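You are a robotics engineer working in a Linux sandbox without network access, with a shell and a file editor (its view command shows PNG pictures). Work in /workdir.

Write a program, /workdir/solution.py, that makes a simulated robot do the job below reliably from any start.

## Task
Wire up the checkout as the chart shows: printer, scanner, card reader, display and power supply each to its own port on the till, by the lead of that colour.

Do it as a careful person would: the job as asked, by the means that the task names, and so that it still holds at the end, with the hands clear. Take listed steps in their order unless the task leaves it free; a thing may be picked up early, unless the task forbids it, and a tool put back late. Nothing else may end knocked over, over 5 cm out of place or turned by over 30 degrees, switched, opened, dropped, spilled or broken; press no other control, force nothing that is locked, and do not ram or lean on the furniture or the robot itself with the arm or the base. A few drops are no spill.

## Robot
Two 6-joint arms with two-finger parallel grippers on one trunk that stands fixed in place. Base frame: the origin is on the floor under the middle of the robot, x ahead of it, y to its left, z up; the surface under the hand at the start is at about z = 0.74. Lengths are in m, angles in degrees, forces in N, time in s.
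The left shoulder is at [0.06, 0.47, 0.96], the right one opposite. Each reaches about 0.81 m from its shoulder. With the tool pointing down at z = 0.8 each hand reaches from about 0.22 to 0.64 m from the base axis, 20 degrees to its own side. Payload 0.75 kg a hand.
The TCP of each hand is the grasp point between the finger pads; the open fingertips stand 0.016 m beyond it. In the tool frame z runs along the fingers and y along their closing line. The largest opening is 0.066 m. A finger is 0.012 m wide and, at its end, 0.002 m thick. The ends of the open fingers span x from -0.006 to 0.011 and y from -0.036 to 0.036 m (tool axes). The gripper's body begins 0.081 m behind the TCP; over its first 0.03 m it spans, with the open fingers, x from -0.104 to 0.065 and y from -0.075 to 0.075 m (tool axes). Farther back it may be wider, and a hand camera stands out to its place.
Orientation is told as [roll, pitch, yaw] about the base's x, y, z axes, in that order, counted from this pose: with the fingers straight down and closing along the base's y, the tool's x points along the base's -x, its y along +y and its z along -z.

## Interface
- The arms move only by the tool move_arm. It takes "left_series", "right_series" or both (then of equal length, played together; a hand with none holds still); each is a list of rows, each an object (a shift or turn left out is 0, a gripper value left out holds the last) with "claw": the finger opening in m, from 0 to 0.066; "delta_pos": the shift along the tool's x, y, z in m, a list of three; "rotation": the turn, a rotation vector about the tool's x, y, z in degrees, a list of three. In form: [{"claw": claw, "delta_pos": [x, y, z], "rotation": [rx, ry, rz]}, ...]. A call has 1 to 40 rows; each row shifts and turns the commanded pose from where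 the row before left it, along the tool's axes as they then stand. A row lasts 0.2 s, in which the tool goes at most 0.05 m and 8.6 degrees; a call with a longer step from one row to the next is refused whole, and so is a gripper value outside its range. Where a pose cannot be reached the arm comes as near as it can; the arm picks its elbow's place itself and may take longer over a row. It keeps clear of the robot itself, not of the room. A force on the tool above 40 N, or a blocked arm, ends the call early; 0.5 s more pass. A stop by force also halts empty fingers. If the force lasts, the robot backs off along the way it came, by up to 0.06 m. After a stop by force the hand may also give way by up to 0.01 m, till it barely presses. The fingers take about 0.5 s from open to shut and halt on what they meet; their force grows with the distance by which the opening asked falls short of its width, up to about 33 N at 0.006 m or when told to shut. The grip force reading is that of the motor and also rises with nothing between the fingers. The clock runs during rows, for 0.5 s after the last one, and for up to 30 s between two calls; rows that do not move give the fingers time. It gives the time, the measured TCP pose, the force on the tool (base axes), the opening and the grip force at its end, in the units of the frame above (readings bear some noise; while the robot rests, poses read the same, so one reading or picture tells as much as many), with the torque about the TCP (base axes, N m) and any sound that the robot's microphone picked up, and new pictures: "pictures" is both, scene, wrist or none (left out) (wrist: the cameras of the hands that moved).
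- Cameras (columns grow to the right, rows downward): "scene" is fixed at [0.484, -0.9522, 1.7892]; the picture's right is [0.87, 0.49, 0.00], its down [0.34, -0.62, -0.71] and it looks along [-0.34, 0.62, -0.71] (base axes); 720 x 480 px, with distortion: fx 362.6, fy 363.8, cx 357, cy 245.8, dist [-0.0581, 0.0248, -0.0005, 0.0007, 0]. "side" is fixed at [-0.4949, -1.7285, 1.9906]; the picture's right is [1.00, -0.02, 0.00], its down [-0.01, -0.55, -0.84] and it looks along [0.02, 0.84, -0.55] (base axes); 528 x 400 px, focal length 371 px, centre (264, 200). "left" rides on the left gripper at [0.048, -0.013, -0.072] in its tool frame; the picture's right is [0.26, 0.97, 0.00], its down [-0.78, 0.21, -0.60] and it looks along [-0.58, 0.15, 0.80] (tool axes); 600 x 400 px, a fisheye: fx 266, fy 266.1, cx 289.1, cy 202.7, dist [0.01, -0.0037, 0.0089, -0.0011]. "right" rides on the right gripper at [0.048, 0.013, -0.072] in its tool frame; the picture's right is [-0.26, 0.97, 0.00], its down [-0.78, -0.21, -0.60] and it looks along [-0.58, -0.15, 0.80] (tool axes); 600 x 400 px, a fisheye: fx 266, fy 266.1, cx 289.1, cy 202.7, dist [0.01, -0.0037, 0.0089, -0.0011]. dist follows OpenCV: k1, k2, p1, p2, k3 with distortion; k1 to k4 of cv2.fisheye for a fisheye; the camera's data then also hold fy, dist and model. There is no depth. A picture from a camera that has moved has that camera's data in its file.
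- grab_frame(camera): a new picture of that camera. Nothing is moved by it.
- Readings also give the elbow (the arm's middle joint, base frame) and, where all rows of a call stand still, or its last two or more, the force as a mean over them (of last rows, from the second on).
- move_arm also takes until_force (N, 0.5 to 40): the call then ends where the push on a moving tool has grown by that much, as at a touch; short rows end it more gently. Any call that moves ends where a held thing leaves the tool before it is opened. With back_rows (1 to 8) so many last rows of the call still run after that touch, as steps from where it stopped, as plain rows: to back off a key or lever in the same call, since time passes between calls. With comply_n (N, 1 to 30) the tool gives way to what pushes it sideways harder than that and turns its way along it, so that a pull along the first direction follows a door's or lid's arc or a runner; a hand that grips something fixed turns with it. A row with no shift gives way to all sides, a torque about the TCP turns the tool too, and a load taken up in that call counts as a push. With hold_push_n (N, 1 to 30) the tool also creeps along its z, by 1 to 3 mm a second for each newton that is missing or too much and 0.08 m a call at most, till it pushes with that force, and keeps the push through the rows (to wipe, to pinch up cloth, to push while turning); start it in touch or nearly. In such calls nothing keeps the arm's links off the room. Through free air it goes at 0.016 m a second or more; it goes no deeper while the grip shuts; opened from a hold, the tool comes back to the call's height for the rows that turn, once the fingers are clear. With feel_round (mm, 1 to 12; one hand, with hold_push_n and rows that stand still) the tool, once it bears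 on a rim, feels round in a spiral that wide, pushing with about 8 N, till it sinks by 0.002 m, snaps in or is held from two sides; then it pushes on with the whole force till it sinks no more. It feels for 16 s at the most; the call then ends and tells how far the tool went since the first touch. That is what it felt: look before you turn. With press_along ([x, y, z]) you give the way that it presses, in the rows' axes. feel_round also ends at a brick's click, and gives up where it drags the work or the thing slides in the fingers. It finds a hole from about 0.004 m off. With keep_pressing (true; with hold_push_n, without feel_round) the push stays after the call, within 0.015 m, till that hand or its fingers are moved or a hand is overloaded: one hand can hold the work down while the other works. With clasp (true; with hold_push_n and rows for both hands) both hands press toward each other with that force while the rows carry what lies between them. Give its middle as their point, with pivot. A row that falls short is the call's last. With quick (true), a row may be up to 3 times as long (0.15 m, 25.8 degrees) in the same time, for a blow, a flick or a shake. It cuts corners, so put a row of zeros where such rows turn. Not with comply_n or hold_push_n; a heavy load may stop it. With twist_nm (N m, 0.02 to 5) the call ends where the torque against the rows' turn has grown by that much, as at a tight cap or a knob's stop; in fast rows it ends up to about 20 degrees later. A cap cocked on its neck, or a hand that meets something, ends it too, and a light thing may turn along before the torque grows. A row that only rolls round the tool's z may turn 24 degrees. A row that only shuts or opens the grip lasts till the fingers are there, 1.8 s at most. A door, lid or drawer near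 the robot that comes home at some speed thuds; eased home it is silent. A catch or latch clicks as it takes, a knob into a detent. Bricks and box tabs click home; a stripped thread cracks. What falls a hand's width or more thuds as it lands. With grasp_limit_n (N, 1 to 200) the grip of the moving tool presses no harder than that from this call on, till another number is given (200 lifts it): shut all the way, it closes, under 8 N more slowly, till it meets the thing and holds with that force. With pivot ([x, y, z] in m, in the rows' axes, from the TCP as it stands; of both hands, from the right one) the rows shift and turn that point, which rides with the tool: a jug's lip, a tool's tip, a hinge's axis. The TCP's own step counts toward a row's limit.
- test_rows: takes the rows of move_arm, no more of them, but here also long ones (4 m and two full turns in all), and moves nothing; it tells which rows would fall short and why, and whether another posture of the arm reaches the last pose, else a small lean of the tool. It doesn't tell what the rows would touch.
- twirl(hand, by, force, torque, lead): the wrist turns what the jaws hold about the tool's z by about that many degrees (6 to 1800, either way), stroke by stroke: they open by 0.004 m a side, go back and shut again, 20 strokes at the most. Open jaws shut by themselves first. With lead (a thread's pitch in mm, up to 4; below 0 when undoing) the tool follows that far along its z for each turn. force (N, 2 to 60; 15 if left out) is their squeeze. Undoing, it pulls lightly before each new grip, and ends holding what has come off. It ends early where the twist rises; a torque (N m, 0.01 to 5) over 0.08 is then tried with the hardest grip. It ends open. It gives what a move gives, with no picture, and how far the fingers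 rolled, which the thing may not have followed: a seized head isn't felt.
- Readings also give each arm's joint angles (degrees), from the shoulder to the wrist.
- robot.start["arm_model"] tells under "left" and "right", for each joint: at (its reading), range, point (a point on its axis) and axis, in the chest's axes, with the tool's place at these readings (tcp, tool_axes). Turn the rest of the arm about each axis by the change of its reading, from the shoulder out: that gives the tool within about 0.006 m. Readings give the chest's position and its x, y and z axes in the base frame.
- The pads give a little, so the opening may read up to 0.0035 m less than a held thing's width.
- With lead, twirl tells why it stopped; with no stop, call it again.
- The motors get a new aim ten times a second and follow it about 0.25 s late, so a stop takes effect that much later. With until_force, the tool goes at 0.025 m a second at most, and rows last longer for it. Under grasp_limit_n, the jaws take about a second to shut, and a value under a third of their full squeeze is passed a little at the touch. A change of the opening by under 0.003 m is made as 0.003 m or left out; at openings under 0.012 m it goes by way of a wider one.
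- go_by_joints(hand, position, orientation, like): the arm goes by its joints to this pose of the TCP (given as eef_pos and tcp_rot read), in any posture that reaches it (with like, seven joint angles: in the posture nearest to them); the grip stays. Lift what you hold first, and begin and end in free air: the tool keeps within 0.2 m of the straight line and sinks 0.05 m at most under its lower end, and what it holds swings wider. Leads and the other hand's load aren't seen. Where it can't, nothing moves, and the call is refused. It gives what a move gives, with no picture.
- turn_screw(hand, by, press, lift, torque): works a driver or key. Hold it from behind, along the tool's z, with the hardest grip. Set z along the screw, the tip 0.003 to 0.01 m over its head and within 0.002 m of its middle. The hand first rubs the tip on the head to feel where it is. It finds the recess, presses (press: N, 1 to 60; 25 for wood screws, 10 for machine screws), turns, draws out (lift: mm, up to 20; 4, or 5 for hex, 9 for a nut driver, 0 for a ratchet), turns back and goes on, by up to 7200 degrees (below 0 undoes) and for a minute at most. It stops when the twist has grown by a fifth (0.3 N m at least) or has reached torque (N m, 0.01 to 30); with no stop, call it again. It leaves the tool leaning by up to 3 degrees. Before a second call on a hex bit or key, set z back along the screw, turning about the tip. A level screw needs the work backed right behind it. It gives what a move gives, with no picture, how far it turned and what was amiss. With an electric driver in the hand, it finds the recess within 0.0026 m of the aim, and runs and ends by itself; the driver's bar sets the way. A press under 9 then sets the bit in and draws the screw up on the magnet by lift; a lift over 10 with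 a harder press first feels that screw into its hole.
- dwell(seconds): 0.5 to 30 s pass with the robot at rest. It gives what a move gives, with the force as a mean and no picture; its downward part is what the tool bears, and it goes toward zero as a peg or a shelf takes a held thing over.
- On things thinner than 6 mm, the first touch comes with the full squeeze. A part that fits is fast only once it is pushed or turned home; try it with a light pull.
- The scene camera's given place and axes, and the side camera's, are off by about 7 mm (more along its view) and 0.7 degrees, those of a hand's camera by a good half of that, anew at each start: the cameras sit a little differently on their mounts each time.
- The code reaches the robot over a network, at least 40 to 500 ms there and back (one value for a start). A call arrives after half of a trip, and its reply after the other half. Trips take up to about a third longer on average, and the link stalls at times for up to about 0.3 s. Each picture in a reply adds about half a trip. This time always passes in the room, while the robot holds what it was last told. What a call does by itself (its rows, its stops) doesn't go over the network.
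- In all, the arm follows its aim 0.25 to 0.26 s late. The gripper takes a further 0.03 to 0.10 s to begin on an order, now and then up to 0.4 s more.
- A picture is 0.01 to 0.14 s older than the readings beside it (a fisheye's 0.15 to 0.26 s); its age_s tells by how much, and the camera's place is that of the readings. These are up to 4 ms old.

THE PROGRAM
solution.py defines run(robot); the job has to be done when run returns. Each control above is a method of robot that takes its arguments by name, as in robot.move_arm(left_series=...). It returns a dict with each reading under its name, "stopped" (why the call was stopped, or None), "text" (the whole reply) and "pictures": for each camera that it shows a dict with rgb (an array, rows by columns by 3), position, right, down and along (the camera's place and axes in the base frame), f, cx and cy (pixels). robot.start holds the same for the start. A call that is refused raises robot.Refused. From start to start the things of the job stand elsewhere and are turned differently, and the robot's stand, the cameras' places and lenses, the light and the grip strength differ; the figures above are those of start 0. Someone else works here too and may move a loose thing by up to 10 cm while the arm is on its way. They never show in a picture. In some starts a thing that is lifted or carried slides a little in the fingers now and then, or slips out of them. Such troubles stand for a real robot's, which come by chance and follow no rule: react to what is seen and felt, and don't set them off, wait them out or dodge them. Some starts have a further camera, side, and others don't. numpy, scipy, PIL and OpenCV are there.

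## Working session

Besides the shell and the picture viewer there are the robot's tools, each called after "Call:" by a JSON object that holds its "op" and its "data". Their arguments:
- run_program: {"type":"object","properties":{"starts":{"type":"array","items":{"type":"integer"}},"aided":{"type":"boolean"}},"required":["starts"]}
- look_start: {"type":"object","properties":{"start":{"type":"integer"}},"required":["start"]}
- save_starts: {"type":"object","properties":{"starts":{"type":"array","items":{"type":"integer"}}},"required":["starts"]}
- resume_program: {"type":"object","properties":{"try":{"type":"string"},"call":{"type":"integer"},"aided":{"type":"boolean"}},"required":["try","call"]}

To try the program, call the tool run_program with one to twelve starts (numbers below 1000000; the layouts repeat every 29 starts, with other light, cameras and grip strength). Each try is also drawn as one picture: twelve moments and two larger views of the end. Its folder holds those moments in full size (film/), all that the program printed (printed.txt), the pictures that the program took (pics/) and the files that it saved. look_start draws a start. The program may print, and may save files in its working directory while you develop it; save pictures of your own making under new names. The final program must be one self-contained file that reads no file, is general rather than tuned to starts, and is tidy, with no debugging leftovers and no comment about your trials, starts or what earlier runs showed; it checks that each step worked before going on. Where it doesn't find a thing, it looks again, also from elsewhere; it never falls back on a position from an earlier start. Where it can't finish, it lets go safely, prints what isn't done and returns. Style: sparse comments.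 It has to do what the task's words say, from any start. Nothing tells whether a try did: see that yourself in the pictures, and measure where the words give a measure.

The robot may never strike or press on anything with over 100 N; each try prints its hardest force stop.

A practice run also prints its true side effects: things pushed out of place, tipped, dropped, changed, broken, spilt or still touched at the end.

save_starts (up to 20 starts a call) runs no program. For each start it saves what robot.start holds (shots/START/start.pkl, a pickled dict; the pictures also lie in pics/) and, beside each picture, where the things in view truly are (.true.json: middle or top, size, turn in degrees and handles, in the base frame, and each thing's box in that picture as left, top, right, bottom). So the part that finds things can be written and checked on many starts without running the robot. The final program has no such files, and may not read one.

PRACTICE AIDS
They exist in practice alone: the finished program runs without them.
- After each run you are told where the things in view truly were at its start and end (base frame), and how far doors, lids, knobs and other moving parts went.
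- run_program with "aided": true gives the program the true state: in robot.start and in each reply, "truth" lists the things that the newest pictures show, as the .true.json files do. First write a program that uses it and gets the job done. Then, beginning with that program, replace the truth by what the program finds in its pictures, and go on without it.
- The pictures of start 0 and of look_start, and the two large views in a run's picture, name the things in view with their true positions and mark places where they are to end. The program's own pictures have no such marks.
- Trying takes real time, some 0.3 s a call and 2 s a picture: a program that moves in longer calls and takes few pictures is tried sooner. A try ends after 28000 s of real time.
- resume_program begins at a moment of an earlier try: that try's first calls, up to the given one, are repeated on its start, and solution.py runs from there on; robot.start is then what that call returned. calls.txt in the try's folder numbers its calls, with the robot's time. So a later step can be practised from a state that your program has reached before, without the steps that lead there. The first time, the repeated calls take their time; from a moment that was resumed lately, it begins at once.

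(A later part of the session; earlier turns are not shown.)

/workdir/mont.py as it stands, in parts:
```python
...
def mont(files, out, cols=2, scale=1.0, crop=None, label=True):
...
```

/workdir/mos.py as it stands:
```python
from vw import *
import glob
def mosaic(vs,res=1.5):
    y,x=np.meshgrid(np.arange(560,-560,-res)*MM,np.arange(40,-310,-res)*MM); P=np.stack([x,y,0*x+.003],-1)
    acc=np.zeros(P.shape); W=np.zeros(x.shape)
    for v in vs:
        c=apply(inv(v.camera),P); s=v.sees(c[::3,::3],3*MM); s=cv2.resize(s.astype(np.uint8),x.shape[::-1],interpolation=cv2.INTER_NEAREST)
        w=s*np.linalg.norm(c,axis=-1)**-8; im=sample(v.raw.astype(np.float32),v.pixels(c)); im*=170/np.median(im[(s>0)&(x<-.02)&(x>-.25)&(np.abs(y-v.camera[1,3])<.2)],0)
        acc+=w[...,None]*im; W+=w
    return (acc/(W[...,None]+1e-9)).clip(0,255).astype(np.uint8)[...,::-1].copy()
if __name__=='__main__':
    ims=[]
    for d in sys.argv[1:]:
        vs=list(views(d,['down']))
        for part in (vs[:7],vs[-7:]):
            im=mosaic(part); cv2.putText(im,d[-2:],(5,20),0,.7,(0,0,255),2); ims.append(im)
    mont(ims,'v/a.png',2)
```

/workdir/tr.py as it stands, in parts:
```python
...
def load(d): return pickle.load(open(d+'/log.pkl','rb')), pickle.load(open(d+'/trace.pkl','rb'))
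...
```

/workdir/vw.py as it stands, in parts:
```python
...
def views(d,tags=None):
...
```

Call:
{"op": "run_program", "data": {"starts": [55,56,57,58,59,60,61,62,63,64,65,66], "aided": true}}

```text
start 55: the program ran to its end; ended at 1165 s after 741 calls; force stops 2, the hardest at 40 N; side effects: none; picture: runs/016_start55/film.png
truly, at the start (base frame, m): grey lead middle [0.379, -0.229, 0.743]; grey plug middle [0.359, -0.353, 0.745], turned -166.0 degrees; grey plug middle [0.4, -0.372, 0.745], turned -179.0 degrees; red lead middle [0.311, 0.2, 0.744]; red plug middle [0.389, 0.313, 0.745], turned -50.0 degrees; red plug middle [0.421, 0.28, 0.745], turned -36.0 degrees; blue lead middle [0.345, -0.224, 0.743]; blue plug middle [0.29, -0.095, 0.746], turned 16.0 degrees; blue plug middle [0.325, -0.089, 0.746], turned 14.0 degrees; yellow lead middle [0.34, 0.204, 0.743]; yellow plug middle [0.307, 0.073, 0.746], turned -175.0 degrees; yellow plug middle [0.358, 0.067, 0.745], turned 172.0 degrees; black lead middle [0.458, -0.008, 0.743]; black plug middle [0.428, 0.125, 0.746], turned 4.0 degrees; black plug middle [0.468, 0.128, 0.746], turned 4.0 degrees; wiring chart middle [0.764, -0.02, 0.873], turned -86.0 degrees
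truly, at the end (base frame, m): grey lead middle [0.392, 0.212, 0.761]; grey plug middle [0.369, 0.179, 0.756], turned -32.0 degrees; grey plug middle [0.479, 0.383, 0.78], turned -85.0 degrees; red lead middle [0.367, 0.165, 0.755]; red plug middle [0.479, 0.085, 0.78], turned -90.0 degrees; red plug middle [0.479, 0.235, 0.78], turned -89.0 degrees; blue lead middle [0.213, 0.069, 0.518]; blue plug middle [0.218, 0.061, 0.269], turned -46.0 degrees; blue plug middle [0.22, 0.067, 0.767], turned 139.0 degrees; yellow lead middle [0.348, 0.224, 0.743]; yellow plug middle [0.249, 0.113, 0.746], turned 140.0 degrees; yellow plug middle [0.387, 0.084, 0.745], turned -175.0 degrees; black lead middle [0.461, -0.003, 0.743]; black plug middle [0.427, 0.133, 0.746], turned 6.0 degrees; black plug middle [0.468, 0.129, 0.746], turned 4.0 degrees
seated 3

start 56: the program ran to its end; ended at 1168 s after 649 calls; force stops 6, the hardest at 40 N; side effects: none; picture: runs/016_start56/film.png
truly, at the start (base frame, m): grey lead middle [0.371, -0.224, 0.742]; grey plug middle [0.303, -0.345, 0.745], turned 177.0 degrees; grey plug middle [0.343, -0.347, 0.745], turned 177.0 degrees; red lead middle [0.403, 0.211, 0.742]; red plug middle [0.38, 0.335, 0.745], turned -10.0 degrees; red plug middle [0.419, 0.328, 0.745], turned -10.0 degrees; blue lead middle [0.302, -0.282, 0.743]; blue plug middle [0.323, -0.159, 0.746], turned 5.0 degrees; blue plug middle [0.363, -0.156, 0.746], turned 5.0 degrees; yellow lead middle [0.302, 0.185, 0.742]; yellow plug middle [0.284, 0.049, 0.745], turned -179.0 degrees; yellow plug middle [0.324, 0.05, 0.745], turned -179.0 degrees; black lead middle [0.453, -0.016, 0.742]; black plug middle [0.393, 0.104, 0.746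], turned 25.0 degrees; black plug middle [0.43, 0.12, 0.746], turned 25.0 degrees
truly, at the end (base frame, m): grey lead middle [0.411, 0.242, 0.751]; grey plug middle [0.351, 0.073, 0.75], turned 29.0 degrees; grey plug middle [0.479, 0.385, 0.78], turned -88.0 degrees; red lead middle [0.427, 0.218, 0.742]; red plug middle [0.45, 0.339, 0.745], turned -23.0 degrees; red plug middle [0.468, 0.332, 0.745], turned -26.0 degrees; blue lead middle [0.302, -0.282, 0.743]; blue plug middle [0.323, -0.159, 0.746], turned 5.0 degrees; blue plug middle [0.363, -0.156, 0.746], turned 5.0 degrees; yellow lead middle [0.302, 0.184, 0.742]; yellow plug middle [0.284, 0.049, 0.745], turned -179.0 degrees; yellow plug middle [0.324, 0.05, 0.745], turned -180.0 degrees; black lead middle [0.418, -0.012, 0.743]; black plug middle [0.347, 0.114, 0.747], turned 17.0 degrees; black plug middle [0.428, 0.12, 0.746], turned 24.0 degrees
seated 1

start 57: the program ran to its end; ended at 1190 s after 742 calls; force stops 1, the hardest at 45 N; side effects: none; picture: runs/016_start57/film.png
truly, at the start (base frame, m): grey lead middle [0.346, -0.127, 0.743]; grey plug middle [0.328, -0.262, 0.745], turned -173.0 degrees; grey plug middle [0.369, -0.262, 0.745], turned 178.0 degrees; red lead middle [0.364, 0.323, 0.743]; red plug middle [0.406, 0.453, 0.745], turned -23.0 degrees; red plug middle [0.441, 0.435, 0.745], turned -26.0 degrees; blue lead middle [0.372, -0.103, 0.743]; blue plug middle [0.29, 0.015, 0.746], turned 19.0 degrees; blue plug middle [0.371, 0.039, 0.746], turned 17.0 degrees; yellow lead middle [0.348, 0.329, 0.744]; yellow plug middle [0.306, 0.208, 0.746], turned 175.0 degrees; yellow plug middle [0.34, 0.186, 0.746], turned 168.0 degrees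; black lead middle [0.421, 0.058, 0.743]; black plug middle [0.384, 0.19, 0.746], turned 7.0 degrees; black plug middle [0.423, 0.195, 0.746], turned 7.0 degrees
truly, at the end (base frame, m): grey lead middle [0.358, 0.504, 0.762]; grey plug middle [0.476, 0.438, 0.779], turned -99.0 degrees; grey plug middle [0.363, 0.533, 0.758], turned -73.0 degrees; red lead middle [0.382, 0.188, 0.762]; red plug middle [0.479, 0.284, 0.779], turned -86.0 degrees; red plug middle [0.479, 0.135, 0.78], turned -90.0 degrees; blue lead middle [0.353, -0.002, 0.758]; blue plug middle [0.481, 0.09, 0.78], turned -90.0 degrees; blue plug middle [0.481, -0.095, 0.78], turned -90.0 degrees; yellow lead middle [0.318, 0.121, 0.752]; yellow plug middle [0.479, 0.045, 0.78], turned -89.0 degrees; yellow plug middle [0.363, 0.153, 0.746], turned -170.0 degrees; black lead middle [0.377, -0.137, 0.758]; black plug middle [0.479, -0.294, 0.78], turned -92.0 degrees; black plug middle [0.48, 0.0, 0.78], turned -89.0 degrees
seated 8

start 58: the program ran to its end; ended at 1175 s after 780 calls; force stops 5, the hardest at 40 N; side effects: none; picture: runs/016_start58/film.png
truly, at the start (base frame, m): grey lead middle [0.409, -0.145, 0.742]; grey plug middle [0.411, -0.242, 0.745], turned -151.0 degrees; grey plug middle [0.447, -0.222, 0.745], turned -151.0 degrees; red lead middle [0.45, 0.267, 0.742]; red plug middle [0.388, 0.386, 0.745], turned 25.0 degrees; red plug middle [0.424, 0.402, 0.745], turned 25.0 degrees; blue lead middle [0.303, -0.246, 0.743]; blue plug middle [0.3, -0.107, 0.746], turned -7.0 degrees; blue plug middle [0.34, -0.112, 0.746], turned -7.0 degrees; yellow lead middle [0.331, 0.292, 0.742]; yellow plug middle [0.304, 0.159, 0.745], turned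 177.0 degrees; yellow plug middle [0.344, 0.156, 0.745], turned 177.0 degrees; black lead middle [0.407, -0.036, 0.743]; black plug middle [0.384, 0.045, 0.746], turned 28.0 degrees; black plug middle [0.419, 0.063, 0.746], turned 28.0 degrees
truly, at the end (base frame, m): grey lead middle [0.444, 0.316, 0.754]; grey plug middle [0.479, 0.385, 0.781], turned 90.0 degrees; grey plug middle [0.47, 0.376, 0.748], turned -63.0 degrees; red lead middle [0.36, 0.133, 0.755]; red plug middle [0.479, 0.235, 0.78], turned -90.0 degrees; red plug middle [0.479, 0.085, 0.78], turned -90.0 degrees; blue lead middle [0.303, -0.246, 0.743]; blue plug middle [0.3, -0.107, 0.746], turned -7.0 degrees; blue plug middle [0.34, -0.112, 0.746], turned -7.0 degrees; yellow lead middle [0.33, 0.292, 0.742]; yellow plug middle [0.274, 0.162, 0.745], turned 161.0 degrees; yellow plug middle [0.348, 0.157, 0.745], turned 175.0 degrees; black lead middle [0.423, -0.169, 0.754]; black plug middle [0.478, -0.05, 0.779], turned -91.0 degrees; black plug middle [0.479, -0.344, 0.78], turned -93.0 degrees
solution.py:1137: RuntimeWarning: invalid value encountered in arcsin
  natural = np.sign(chord[1]) * np.arcsin(span / (2 * LEG)) / DEG
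seated 5

start 59: the program ran to its end; ended at 926 s after 612 calls; force stops 1, the hardest at 40 N; side effects: none; picture: runs/016_start59/film.png
truly, at the start (base frame, m): grey lead middle [0.351, -0.171, 0.744]; grey plug middle [0.314, -0.301, 0.745], turned 178.0 degrees; grey plug middle [0.36, -0.31, 0.745], turned 174.0 degrees; red lead middle [0.336, 0.279, 0.743]; red plug middle [0.388, 0.405, 0.745], turned -26.0 degrees; red plug middle [0.422, 0.385, 0.745], turned -28.0 degrees; blue lead middle [0.392, -0.192, 0.743]; blue plug middle [0.287, -0.098, 0.746], turned 32.0 degrees; blue plug middle [0.324, -0.075, 0.747], turned 41.0 degrees; yellow lead middle [0.354, 0.203, 0.743]; yellow plug middle [0.304, 0.08, 0.745], turned 162.0 degrees; yellow plug middle [0.338, 0.065, 0.745], turned 166.0 degrees; black lead middle [0.453, -0.035, 0.742]; black plug middle [0.398, 0.088, 0.746], turned 21.0 degrees; black plug middle [0.435, 0.102, 0.746], turned 21.0 degrees; wiring chart middle [0.762, 0.081, 0.873], turned -89.0 degrees
truly, at the end (base frame, m): grey lead middle [0.442, 0.261, 0.756]; grey plug middle [0.479, 0.13, 0.78], turned 90.0 degrees; grey plug middle [0.479, 0.386, 0.78], turned -91.0 degrees; red lead middle [0.415, 0.08, 0.767]; red plug middle [0.479, 0.085, 0.78], turned -89.0 degrees; red plug middle [0.478, 0.233, 0.779], turned -85.0 degrees; blue lead middle [0.371, -0.089, 0.756]; blue plug middle [0.481, 0.039, 0.78], turned -88.0 degrees; blue plug middle [0.48, -0.144, 0.78], turned -92.0 degrees; yellow lead middle [0.409, -0.094, 0.768]; yellow plug middle [0.479, -0.249, 0.781], turned -93.0 degrees; yellow plug middle [0.479, -0.005, 0.78], turned -90.0 degrees; black lead middle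 [0.448, -0.214, 0.758]; black plug middle [0.479, -0.345, 0.78], turned -90.0 degrees; black plug middle [0.48, -0.05, 0.78], turned -90.0 degrees
seated 10

start 60: the program ran to its end; ended at 1148 s after 700 calls; force stops 4, the hardest at 42 N; side effects: none; picture: runs/016_start60/film.png
truly, at the start (base frame, m): grey lead middle [0.399, -0.179, 0.742]; grey plug middle [0.392, -0.318, 0.745], turned -161.0 degrees; grey plug middle [0.43, -0.305, 0.745], turned -161.0 degrees; red lead middle [0.313, 0.304, 0.742]; red plug middle [0.317, 0.44, 0.745], turned -10.0 degrees; red plug middle [0.357, 0.433, 0.745], turned -10.0 degrees; blue lead middle [0.335, -0.217, 0.743]; blue plug middle [0.299, -0.084, 0.746], turned 7.0 degrees; blue plug middle [0.338, -0.079, 0.746], turned 7.0 degrees; yellow lead middle [0.355, 0.222, 0.742]; yellow plug middle [0.272, 0.113, 0.745], turned 151.0 degrees; yellow plug middle [0.307, 0.094, 0.745], turned 151.0 degrees; black lead middle [0.432, -0.048, 0.744]; black plug middle [0.419, 0.078, 0.746], turned 13.0 degrees; black plug middle [0.458, 0.087, 0.746], turned 13.0 degrees
truly, at the end (base frame, m): grey lead middle [0.403, 0.189, 0.764]; grey plug middle [0.479, 0.383, 0.78], turned 94.0 degrees; grey plug middle [0.348, -0.003, 0.755], turned 143.0 degrees; red lead middle [0.305, 0.306, 0.742]; red plug middle [0.317, 0.44, 0.745], turned -11.0 degrees; red plug middle [0.335, 0.438, 0.745], turned -14.0 degrees; blue lead middle [0.379, -0.119, 0.743]; blue plug middle [0.253, -0.078, 0.746], turned 59.0 degrees; blue plug middle [0.258, -0.045, 0.746], turned 64.0 degrees; yellow lead middle [0.346, 0.225, 0.742]; yellow plug middle [0.272, 0.113, 0.745], turned 151.0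 degrees; yellow plug middle [0.307, 0.093, 0.745], turned 153.0 degrees; black lead middle [0.385, -0.09, 0.763]; black plug middle [0.401, -0.206, 0.748], turned 29.0 degrees; black plug middle [0.479, -0.05, 0.78], turned -91.0 degrees
seated 2

start 61: the program ran to its end; ended at 1139 s after 753 calls; force stops 1, the hardest at 43 N; side effects: none; picture: runs/016_start61/film.png
truly, at the start (base frame, m): grey lead middle [0.416, -0.115, 0.742]; grey plug middle [0.395, -0.221, 0.745], turned 164.0 degrees; grey plug middle [0.433, -0.232, 0.745], turned 164.0 degrees; red lead middle [0.419, 0.286, 0.742]; red plug middle [0.408, 0.422, 0.745], turned -4.0 degrees; red plug middle [0.448, 0.419, 0.745], turned -4.0 degrees; blue lead middle [0.357, -0.218, 0.743]; blue plug middle [0.323, -0.086, 0.746], turned 12.0 degrees; blue plug middle [0.362, -0.078, 0.747], turned 11.0 degrees; yellow lead middle [0.327, 0.349, 0.742]; yellow plug middle [0.291, 0.217, 0.745], turned 173.0 degrees; yellow plug middle [0.331, 0.213, 0.745], turned 173.0 degrees; black lead middle [0.429, -0.031, 0.744]; black plug middle [0.413, 0.093, 0.746], turned 14.0 degrees; black plug middle [0.452, 0.103, 0.746], turned 14.0 degrees
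truly, at the end (base frame, m): grey lead middle [0.404, 0.095, 0.759]; grey plug middle [0.412, 0.129, 0.745], turned 136.0 degrees; grey plug middle [0.479, 0.178, 0.78], turned -86.0 degrees; red lead middle [0.395, 0.194, 0.755]; red plug middle [0.479, 0.135, 0.78], turned -91.0 degrees; red plug middle [0.478, 0.283, 0.779], turned -86.0 degrees; blue lead middle [0.373, -0.053, 0.759]; blue plug middle [0.481, 0.089, 0.78], turned -88.0 degrees; blue plug middle [0.481, -0.096, 0.78], turned -88.0 degrees; yellow lead middle [0.322, -0.014, 0.753]; yellow plug middle [0.478, 0.044, 0.78], turned -88.0 degrees; yellow plug middle [0.356, 0.069, 0.745], turned -70.0 degrees; black lead middle [0.377, -0.133, 0.763]; black plug middle [0.48, 0.0, 0.78], turned -90.0 degrees; black plug middle [0.479, -0.295, 0.78], turned -91.0 degrees
seated 8

start 62: the program ran to its end; ended at 1142 s after 734 calls; force stops 2, the hardest at 43 N; side effects: none; picture: runs/016_start62/film.png
truly, at the start (base frame, m): grey lead middle [0.327, -0.19, 0.742]; grey plug middle [0.377, -0.317, 0.745], turned -150.0 degrees; grey plug middle [0.411, -0.297, 0.745], turned -150.0 degrees; red lead middle [0.368, 0.299, 0.742]; red plug middle [0.296, 0.417, 0.745], turned 15.0 degrees; red plug middle [0.334, 0.428, 0.745], turned 15.0 degrees; blue lead middle [0.371, -0.138, 0.743]; blue plug middle [0.293, -0.024, 0.746], turned 26.0 degrees; blue plug middle [0.329, -0.006, 0.746], turned 26.0 degrees; yellow lead middle [0.291, 0.332, 0.742]; yellow plug middle [0.303, 0.202, 0.745], turned -179.0 degrees; yellow plug middle [0.343, 0.203, 0.745], turned -179.0 degrees; black lead middle [0.435, 0.001, 0.743]; black plug middle [0.389, 0.13,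 0.746], turned 11.0 degrees; black plug middle [0.428, 0.137, 0.746], turned 11.0 degrees
truly, at the end (base frame, m): grey lead middle [0.388, 0.233, 0.759]; grey plug middle [0.465, 0.397, 0.745], turned -65.0 degrees; grey plug middle [0.477, 0.13, 0.78], turned -90.0 degrees; red lead middle [0.425, 0.137, 0.764]; red plug middle [0.479, 0.085, 0.78], turned -89.0 degrees; red plug middle [0.476, 0.232, 0.779], turned -82.0 degrees; blue lead middle [0.366, -0.078, 0.758]; blue plug middle [0.481, 0.04, 0.78], turned -89.0 degrees; yellow lead middle [0.241, 0.201, 0.741]; yellow plug middle [0.369, 0.168, 0.745], turned -114.0 degrees; yellow plug middle [0.374, 0.251, 0.745], turned -84.0 degrees; black lead middle [0.372, -0.078, 0.756]; black plug middle [0.479, -0.049, 0.78], turned -92.0 degrees; black plug middle [0.367, -0.015, 0.753], turned -78.0 degrees
seated 7

start 63: the program ran to its end; ended at 1186 s after 709 calls; force stops 5, the hardest at 59 N; side effects: none; picture: runs/016_start63/film.png
truly, at the start (base frame, m): grey lead middle [0.417, -0.197, 0.742]; grey plug middle [0.366, -0.324, 0.745], turned 167.0 degrees; grey plug middle [0.405, -0.333, 0.745], turned 167.0 degrees; red lead middle [0.416, 0.158, 0.742]; red plug middle [0.409, 0.284, 0.745], turned -36.0 degrees; red plug middle [0.441, 0.26, 0.745], turned -36.0 degrees; blue lead middle [0.279, -0.195, 0.743]; blue plug middle [0.254, -0.059, 0.746], turned 2.0 degrees; blue plug middle [0.294, -0.057, 0.746], turned 2.0 degrees; yellow lead middle [0.354, 0.275, 0.742]; yellow plug middle [0.324, 0.142, 0.745], turned 176.0 degrees; yellow plug middle [0.364, 0.139, 0.745], turned 176.0 degrees; black lead middle [0.429, -0.074, 0.744]; black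 plug middle [0.382, 0.05, 0.746], turned 21.0 degrees; black plug middle [0.42, 0.064, 0.746], turned 21.0 degrees; wiring chart middle [0.752, 0.011, 0.873], turned -88.0 degrees
truly, at the end (base frame, m): grey lead middle [0.35, 0.187, 0.756]; grey plug middle [0.372, 0.39, 0.748], turned -35.0 degrees; grey plug middle [0.358, 0.088, 0.754], turned -1.0 degrees; red lead middle [0.398, 0.059, 0.766]; red plug middle [0.478, 0.184, 0.78], turned -86.0 degrees; red plug middle [0.479, 0.035, 0.78], turned -91.0 degrees; blue lead middle [0.295, -0.152, 0.743]; blue plug middle [0.248, -0.046, 0.746], turned -7.0 degrees; blue plug middle [0.298, 0.003, 0.746], turned 1.0 degrees; yellow lead middle [0.352, 0.275, 0.742]; yellow plug middle [0.324, 0.142, 0.745], turned 176.0 degrees; yellow plug middle [0.357, 0.14, 0.745], turned 171.0 degrees; black lead middle [0.39, 0.004, 0.75]; black plug middle [0.474, -0.061, 0.746], turned -124.0 degrees
seated 3

start 64: the program ran to its end; ended at 1145 s after 696 calls; force stops 3, the hardest at 40 N; side effects: none; picture: runs/016_start64/film.png
truly, at the start (base frame, m): grey lead middle [0.377, -0.278, 0.742]; grey plug middle [0.366, -0.414, 0.745], turned -176.0 degrees; grey plug middle [0.406, -0.411, 0.745], turned -176.0 degrees; red lead middle [0.402, 0.161, 0.742]; red plug middle [0.375, 0.277, 0.745], turned 25.0 degrees; red plug middle [0.411, 0.294, 0.745], turned 25.0 degrees; blue lead middle [0.281, -0.126, 0.743]; blue plug middle [0.309, 0.01, 0.746], turned -20.0 degrees; blue plug middle [0.346, -0.003, 0.746], turned -20.0 degrees; yellow lead middle [0.329, 0.276, 0.742]; yellow plug middle [0.288, 0.146, 0.745], turned 171.0 degrees; yellow plug middle [0.327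, 0.139, 0.745], turned 171.0 degrees; black lead middle [0.445, -0.08, 0.742]; black plug middle [0.43, 0.056, 0.746], turned -2.0 degrees; black plug middle [0.47, 0.054, 0.746], turned -2.0 degrees; wiring chart middle [0.761, 0.011, 0.873], turned -88.0 degrees
truly, at the end (base frame, m): grey lead middle [0.352, 0.033, 0.751]; grey plug middle [0.479, 0.081, 0.779], turned -94.0 degrees; grey plug middle [0.428, 0.015, 0.745], turned -153.0 degrees; red lead middle [0.384, 0.113, 0.756]; red plug middle [0.479, 0.035, 0.78], turned -89.0 degrees; red plug middle [0.479, 0.185, 0.78], turned -90.0 degrees; blue lead middle [0.353, -0.104, 0.759]; blue plug middle [0.481, -0.01, 0.78], turned -90.0 degrees; blue plug middle [0.481, -0.195, 0.78], turned -90.0 degrees; yellow lead middle [0.33, 0.282, 0.742]; yellow plug middle [0.288, 0.146, 0.745], turned 170.0 degrees; yellow plug middle [0.335, 0.151, 0.745], turned 166.0 degrees; black lead middle [0.441, -0.252, 0.759]; black plug middle [0.48, -0.1, 0.78], turned -89.0 degrees; black plug middle [0.479, -0.395, 0.779], turned -90.0 degrees
seated 7

start 65: the program ran to its end; ended at 1178 s after 819 calls; force stops 1, the hardest at 40 N; side effects: none; picture: runs/016_start65/film.png
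truly, at the start (base frame, m): grey lead middle [0.372, -0.228, 0.742]; grey plug middle [0.378, -0.364, 0.745], turned -169.0 degrees; grey plug middle [0.417, -0.357, 0.745], turned -169.0 degrees; red lead middle [0.414, 0.283, 0.742]; red plug middle [0.395, 0.418, 0.745], turned -1.0 degrees; red plug middle [0.435, 0.418, 0.745], turned -1.0 degrees; blue lead middle [0.233, -0.176, 0.742]; blue plug middle [0.265, -0.042, 0.746], turned -22.0 degrees; blue plug middle [0.302, -0.057, 0.746], turned -22.0 degrees; yellow lead middle [0.338, 0.205, 0.742]; yellow plug middle [0.3, 0.074, 0.745], turned 172.0 degrees; yellow plug middle [0.34, 0.068, 0.745], turned 172.0 degrees; black lead middle [0.441, -0.011, 0.743]; black plug middle [0.408, 0.122, 0.746], turned 5.0 degrees; black plug middle [0.448, 0.126, 0.746], turned 5.0 degrees; wiring chart middle [0.756, -0.074, 0.873], turned -92.0 degrees
truly, at the end (base frame, m): grey lead middle [0.306, 0.202, 0.75]; grey plug middle [0.479, 0.131, 0.779], turned -93.0 degrees; grey plug middle [0.351, 0.354, 0.745], turned -65.0 degrees; red lead middle [0.416, 0.285, 0.742]; red plug middle [0.397, 0.421, 0.745], turned 2.0 degrees; red plug middle [0.437, 0.418, 0.745], turned 0.0 degrees; blue lead middle [0.353, -0.054, 0.76]; blue plug middle [0.481, 0.04, 0.781], turned -90.0 degrees; blue plug middle [0.481, -0.145, 0.78], turned -90.0 degrees; yellow lead middle [0.338, 0.205, 0.742]; yellow plug middle [0.3, 0.074, 0.745], turned 172.0 degrees; yellow plug middle [0.34, 0.068, 0.745], turned 172.0 degrees; black lead middle [0.454, -0.195, 0.769]; black plug middle [0.48, -0.051, 0.78], turned -89.0 degrees; black plug middle [0.479, -0.345, 0.78], turned 14.0 degrees
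seated 5

start 66: the program ran to its end; ended at 1148 s after 765 calls; force stops 5, the hardest at 45 N; side effects: none; picture: runs/016_start66/film.png
truly, at the start (base frame, m): grey lead middle [0.426, -0.106, 0.742]; grey plug middle [0.41, -0.241, 0.745], turned -178.0 degrees; grey plug middle [0.45, -0.24, 0.745], turned -178.0 degrees; red lead middle [0.254, 0.282, 0.742]; red plug middle [0.285, 0.414, 0.745], turned -22.0 degrees; red plug middle [0.322, 0.4, 0.745], turned -22.0 degrees; blue lead middle [0.284, -0.148, 0.743]; blue plug middle [0.269, -0.01, 0.746], turned -3.0 degrees; blue plug middle [0.311, -0.013, 0.747], turned -2.0 degrees; yellow lead middle [0.344, 0.279, 0.742]; yellow plug middle [0.293, 0.152, 0.745], turned 167.0 degrees; yellow plug middle [0.332, 0.143, 0.745], turned 167.0 degrees; black lead middle [0.344, 0.031, 0.743]; black plug middle [0.408, 0.152, 0.746], turned -37.0 degrees; black plug middle [0.44, 0.128, 0.746], turned -37.0 degrees
truly, at the end (base frame, m): grey lead middle [0.431, 0.248, 0.763]; grey plug middle [0.479, 0.129, 0.781], turned 91.0 degrees; grey plug middle [0.479, 0.386, 0.78], turned -94.0 degrees; red lead middle [0.391, 0.145, 0.77]; red plug middle [0.478, 0.086, 0.781], turned -93.0 degrees; red plug middle [0.479, 0.235, 0.78], turned -90.0 degrees; blue lead middle [0.265, -0.157, 0.743]; blue plug middle [0.233, 0.006, 0.746], turned -13.0 degrees; blue plug middle [0.362, -0.066, 0.746], turned -6.0 degrees; yellow lead middle [0.31, 0.281, 0.742]; yellow plug middle [0.259, 0.149, 0.745], turned 162.0 degrees; yellow plug middle [0.283, 0.154, 0.745], turned 161.0 degrees; black lead middle [0.384, -0.19, 0.764]; black plug middle [0.48, -0.345, 0.78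], turned -91.0 degrees; black plug middle [0.479, -0.05, 0.78], turned -91.0 degrees
seated 6
```

```bash
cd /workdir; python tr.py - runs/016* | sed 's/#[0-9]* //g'
```

```text
===== runs/016_start55 [492.   37.8 738.1] [2] | 1 OK | 3 x OK | rel2 | rel2 | 2 x x force x force x inhand | 2 r20 o0.6 grip | 2 r21 o1.2 grip | tug2 | 0 OK | 7 moved | rel7S r-82 o-3.1 noreach noreach noreach noreach noreach noreach noreach noreach noreach 
===== runs/016_start56 [493.9  40.2 737.1] [0] | rel0 | 0 r10 force x force x force x force x force x force x NOTIN | 0 x shifted | 0 r55 REL o-8.1 | 0 r57 REL o-8.1 | 0 x x OK | rel2 r68 o-8.1 | 2 r63 REL o-8.1 | 2 r63 REL o-8.1 | 2 r65 REL o-8.1 | 2 r68 REL o-6.9 o-7.5 
===== runs/016_start57 [494.9  89.4 738.9] [1] | 6 OK | 9 OK | 1 force x shifted | 1 OK | 3 r-31 OK | rel0 | 0 o0.5 grip | 0 o0.5 grip | rel0 | 0 OK | tug2 o-1.9 | 2 moved | 2 shifted | rel2 moved | tug2 o-2.6 | tug2 | rel7 | 7 OK | rel4 | 4 OK | 5 OK 
===== runs/016_start58 [498.6  36.  737.5] [1] | 6 r10 REL | 6 OK | 9 OK | 1 force x force x x x x force x NOTIN | 1 force x OK | 3 r-13 OK | rel0 | 0 r18 force x o-17.1 grip | 0 r-15 REL o-17.1 grip | 0  REL | 0 OK | tug2 moved | tug2 moved 
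===== runs/016_start59 [493.9  39.2 737.1] [1] | rel6  DIR OK | 9 OK | 1 OK | 3 OK | rel0 | rel0 | 0 force x OK | rel2 | 2 OK | rel7 r-18 DIR OK | 4 OK | rel5S | 5 OK | 8 OK 
===== runs/016_start60 [491.8  43.8 738.7] [0] | rel0 | 0 r13 o-17.1 grip | 0 r11 force x shifted | 0 r13 x OK | rel2S r-85 o-7.9 | rel2 moved | rel2S moved | 2 r73 REL o-13.9 grip | tug2 o1.5 grip | rel2 moved | rel6 | 6 x x OK | rel9 | 9 r25 force | 9 r14 force | 9 r14 force | tug9 o-2.1 | tug9 o-4.4 grip 
===== runs/016_start61 [491.6  85.9 736.5] [2] | 1 OK | 3 OK | rel2 | 2 r34 OK | rel0 r-12 | rel0S  DIR o-8.1 grip | rel0S r-80 o-8.1 | 0 force x inhand | 0 shifted | tug0 o-2.1 | 7 OK | 4 OK | 6 o-9.9 grip | 6 OK | rel9 | 9 noshow | 9 OK | 5 OK | rel8 
===== runs/016_start62 [494.7  44.7 738.3] [2] | 1 force x OK | 3 OK | rel2 | 2 OK | rel0 | 0 force | rel0S  DIR OK | 7 x OK | 4 OK | 6 OK | tug9 o-4.2 grip | rel9 blocked | 9  REL noshow | tug9 o-2.0 | tug9 o-2.5 | tug9 o-4.4 grip | 5 blocked | 5 blocked | rel5 
===== runs/016_start63 [494.1  -7.9 736. ] [1] | 6 OK | 9 force | rel9 | 9 r-18 force | 9 r-21 force | tug9 o-2.5 | tug9 o-2.6 | 1 force x force x o-17.2 grip | 1 OK | 3 OK | rel0 | rel0 | rel0S r-76 o-8.1 | rel0S r-89 o-8.3 | 0 r65 REL o-8.1 | 0 r66 REL o-8.1 | rel2S r89 o-8.3 | rel2S r-83 o-8.3 | rel2S r86 o-8.1 
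===== runs/016_start64 [493.7  -4.3 737.3] [1] | 6 OK | 9 OK | 1 OK | 3 OK | rel0 o-17.1 grip | rel0 o-17.1 grip | rel0 o-17.1 grip | rel0 | tug0 | tug0 o0.6 grip | 2 r-17 force x force x force x x OK | 7 OK | 4 shifted | 4 OK 
===== runs/016_start65 [490.3  42.6 736.6] [0] | rel0 | 0 shifted | 0 shifted | 0 shifted | tug0 o-3.0 | tug0 o-2.0 | 2 x x OK | 6 OK | 9 force x o-11.6 grip | 9 OK | rel7 o-15.0 grip | rel7 o-15.0 grip | 7 OK | 4 x x x x x x NOTIN | 4 OK 
===== runs/016_start66 [494.6  36.8 736.4] [1] | 6 x o-11.6 grip | 6  REL high | 6 OK | 9 OK | 1 OK | 3 OK | rel0 o-17.1 grip | rel0 | 0 r29 force x OK | 2 r32 x force x force x x force x force x NOTIN | 2 OK 
```

```bash
cd /workdir && cat > mos2.py <<'E'
from mos import *
# end mosaics only
ims=[]
for d in sorted(sum((glob.glob(a) for a in sys.argv[1:]),[])):
    L,T=load(d); idx=[t[3] for t in T if t[:2]==('view','down')][-7:]
    im=mosaic([v for v in views(d,['down']) if v.i in idx])[:215,50:690]; cv2.putText(im,d[-2:],(5,20),0,.7,(0,0,255),2); ims.append(im)
mont(ims,'v/a.png',2)
E
python mos2.py 'runs/016*'
```

```text
(no output)
```

View /workdir/v/a.png

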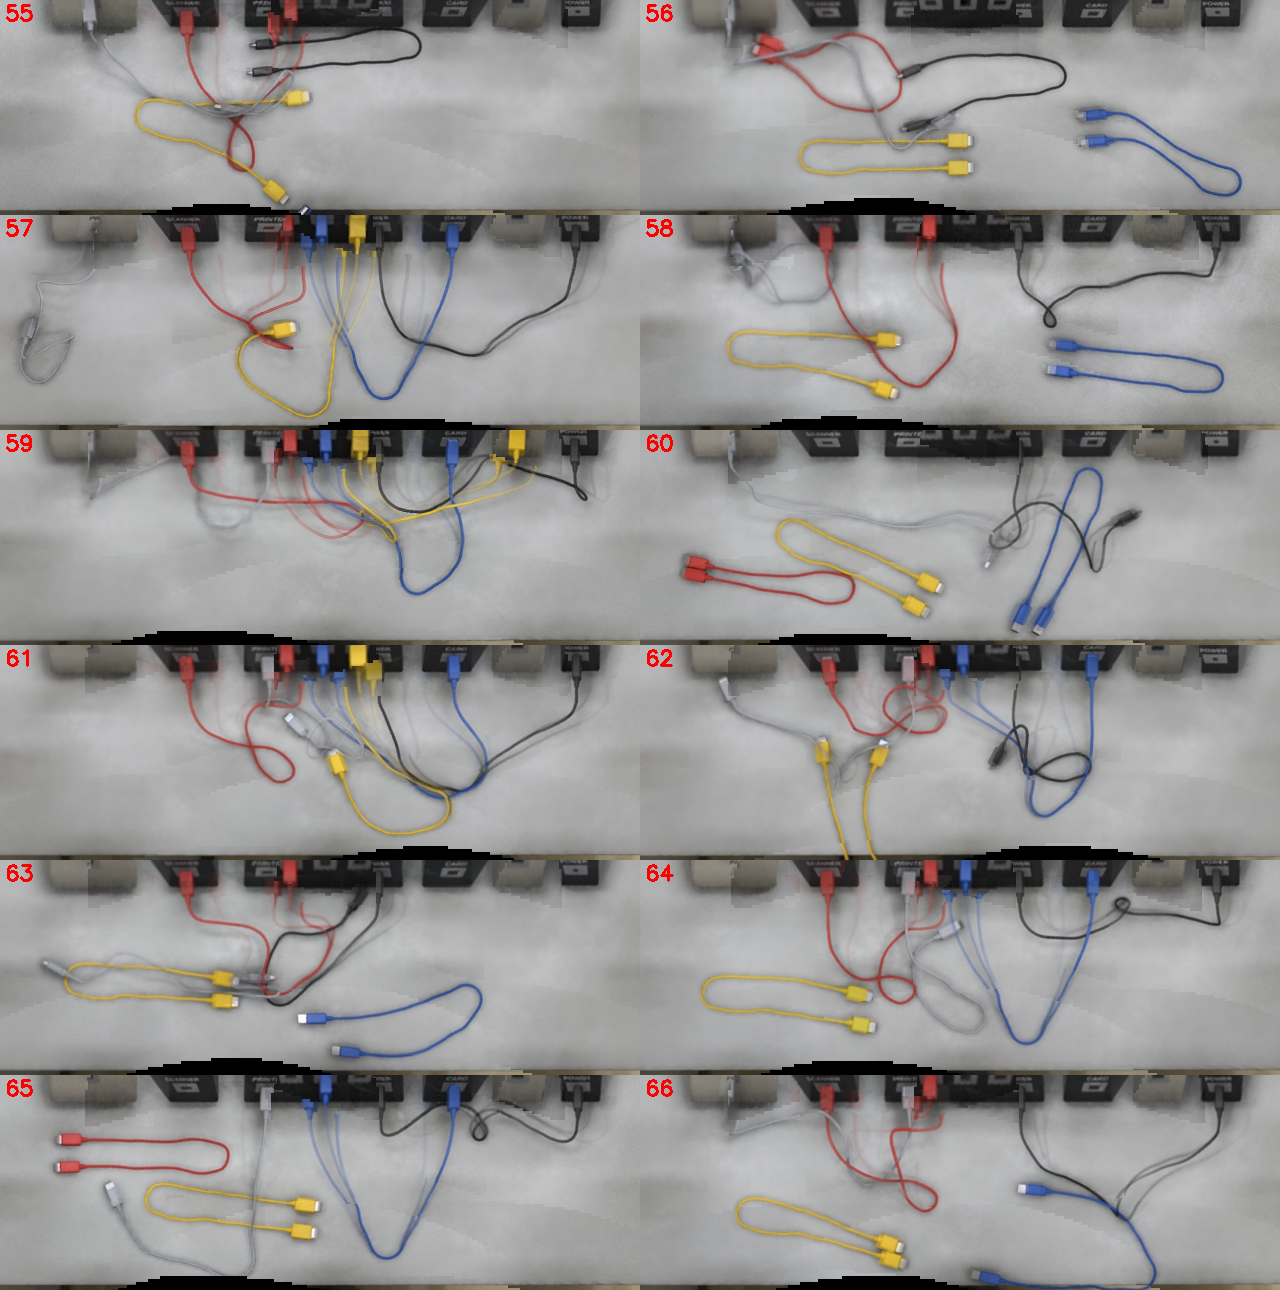

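```bash
cd /workdir; ls; wc -l src/*.py
```

```text
__pycache__
aid.py
an11.py
an13.py
an13b.py
an13c.py
an9.py
arm1.py
arm2.py
arm3.py
arm4.py
arm5.py
ba.py
ba2.py
ba3.pkl
ba3.py
ba_views.pkl
base.py
bias.py
build.sh
bx.py
cal_finger.py
cal_mask.py
close.pkl
core.py
e1.py
e2.py
ev.pkl
ev.py
ev2.py
ev3.py
evv.py
g1.py
g10.py
g11.py
g12.py
g13.py
g14.py
g2.py
g3.py
g4.py
g5.py
g6.py
g7.py
g8.py
g9.py
geo.py
hv.py
hv2.py
k1.py
k2.py
k3.py
kin.py
lag1.py
lag2.py
lag3.py
lay.py
lay2.py
lk.py
mont.py
mos.py
mos2.py
mounts.pkl
pics
pk.py
pl1.py
pl2.py
pl3.py
plate.pkl
plot.py
poses.pkl
rc.py
rec.py
rl.py
row.py
rowS.npy
runs
s1.py
s2.py
s3.py
sba.py
sba2.py
shots
solution.py
src
src_v1
src_v2
src_v3
start0
t1.py
tp.py
tr.py
ts.py
tune.py
tx.py
v
vis.py
vw.py
x1.py
x2.py
x3.py
x4.py
x5.py
x6.py
xlib.py
  150 src/a_geom.py
  124 src/b_view.py
  126 src/c_row.py
  152 src/c_zplug.py
  235 src/d_arm.py
  213 src/d_find.py
  197 src/e_plan.py
  465 src/f_job.py
 1662 total
```

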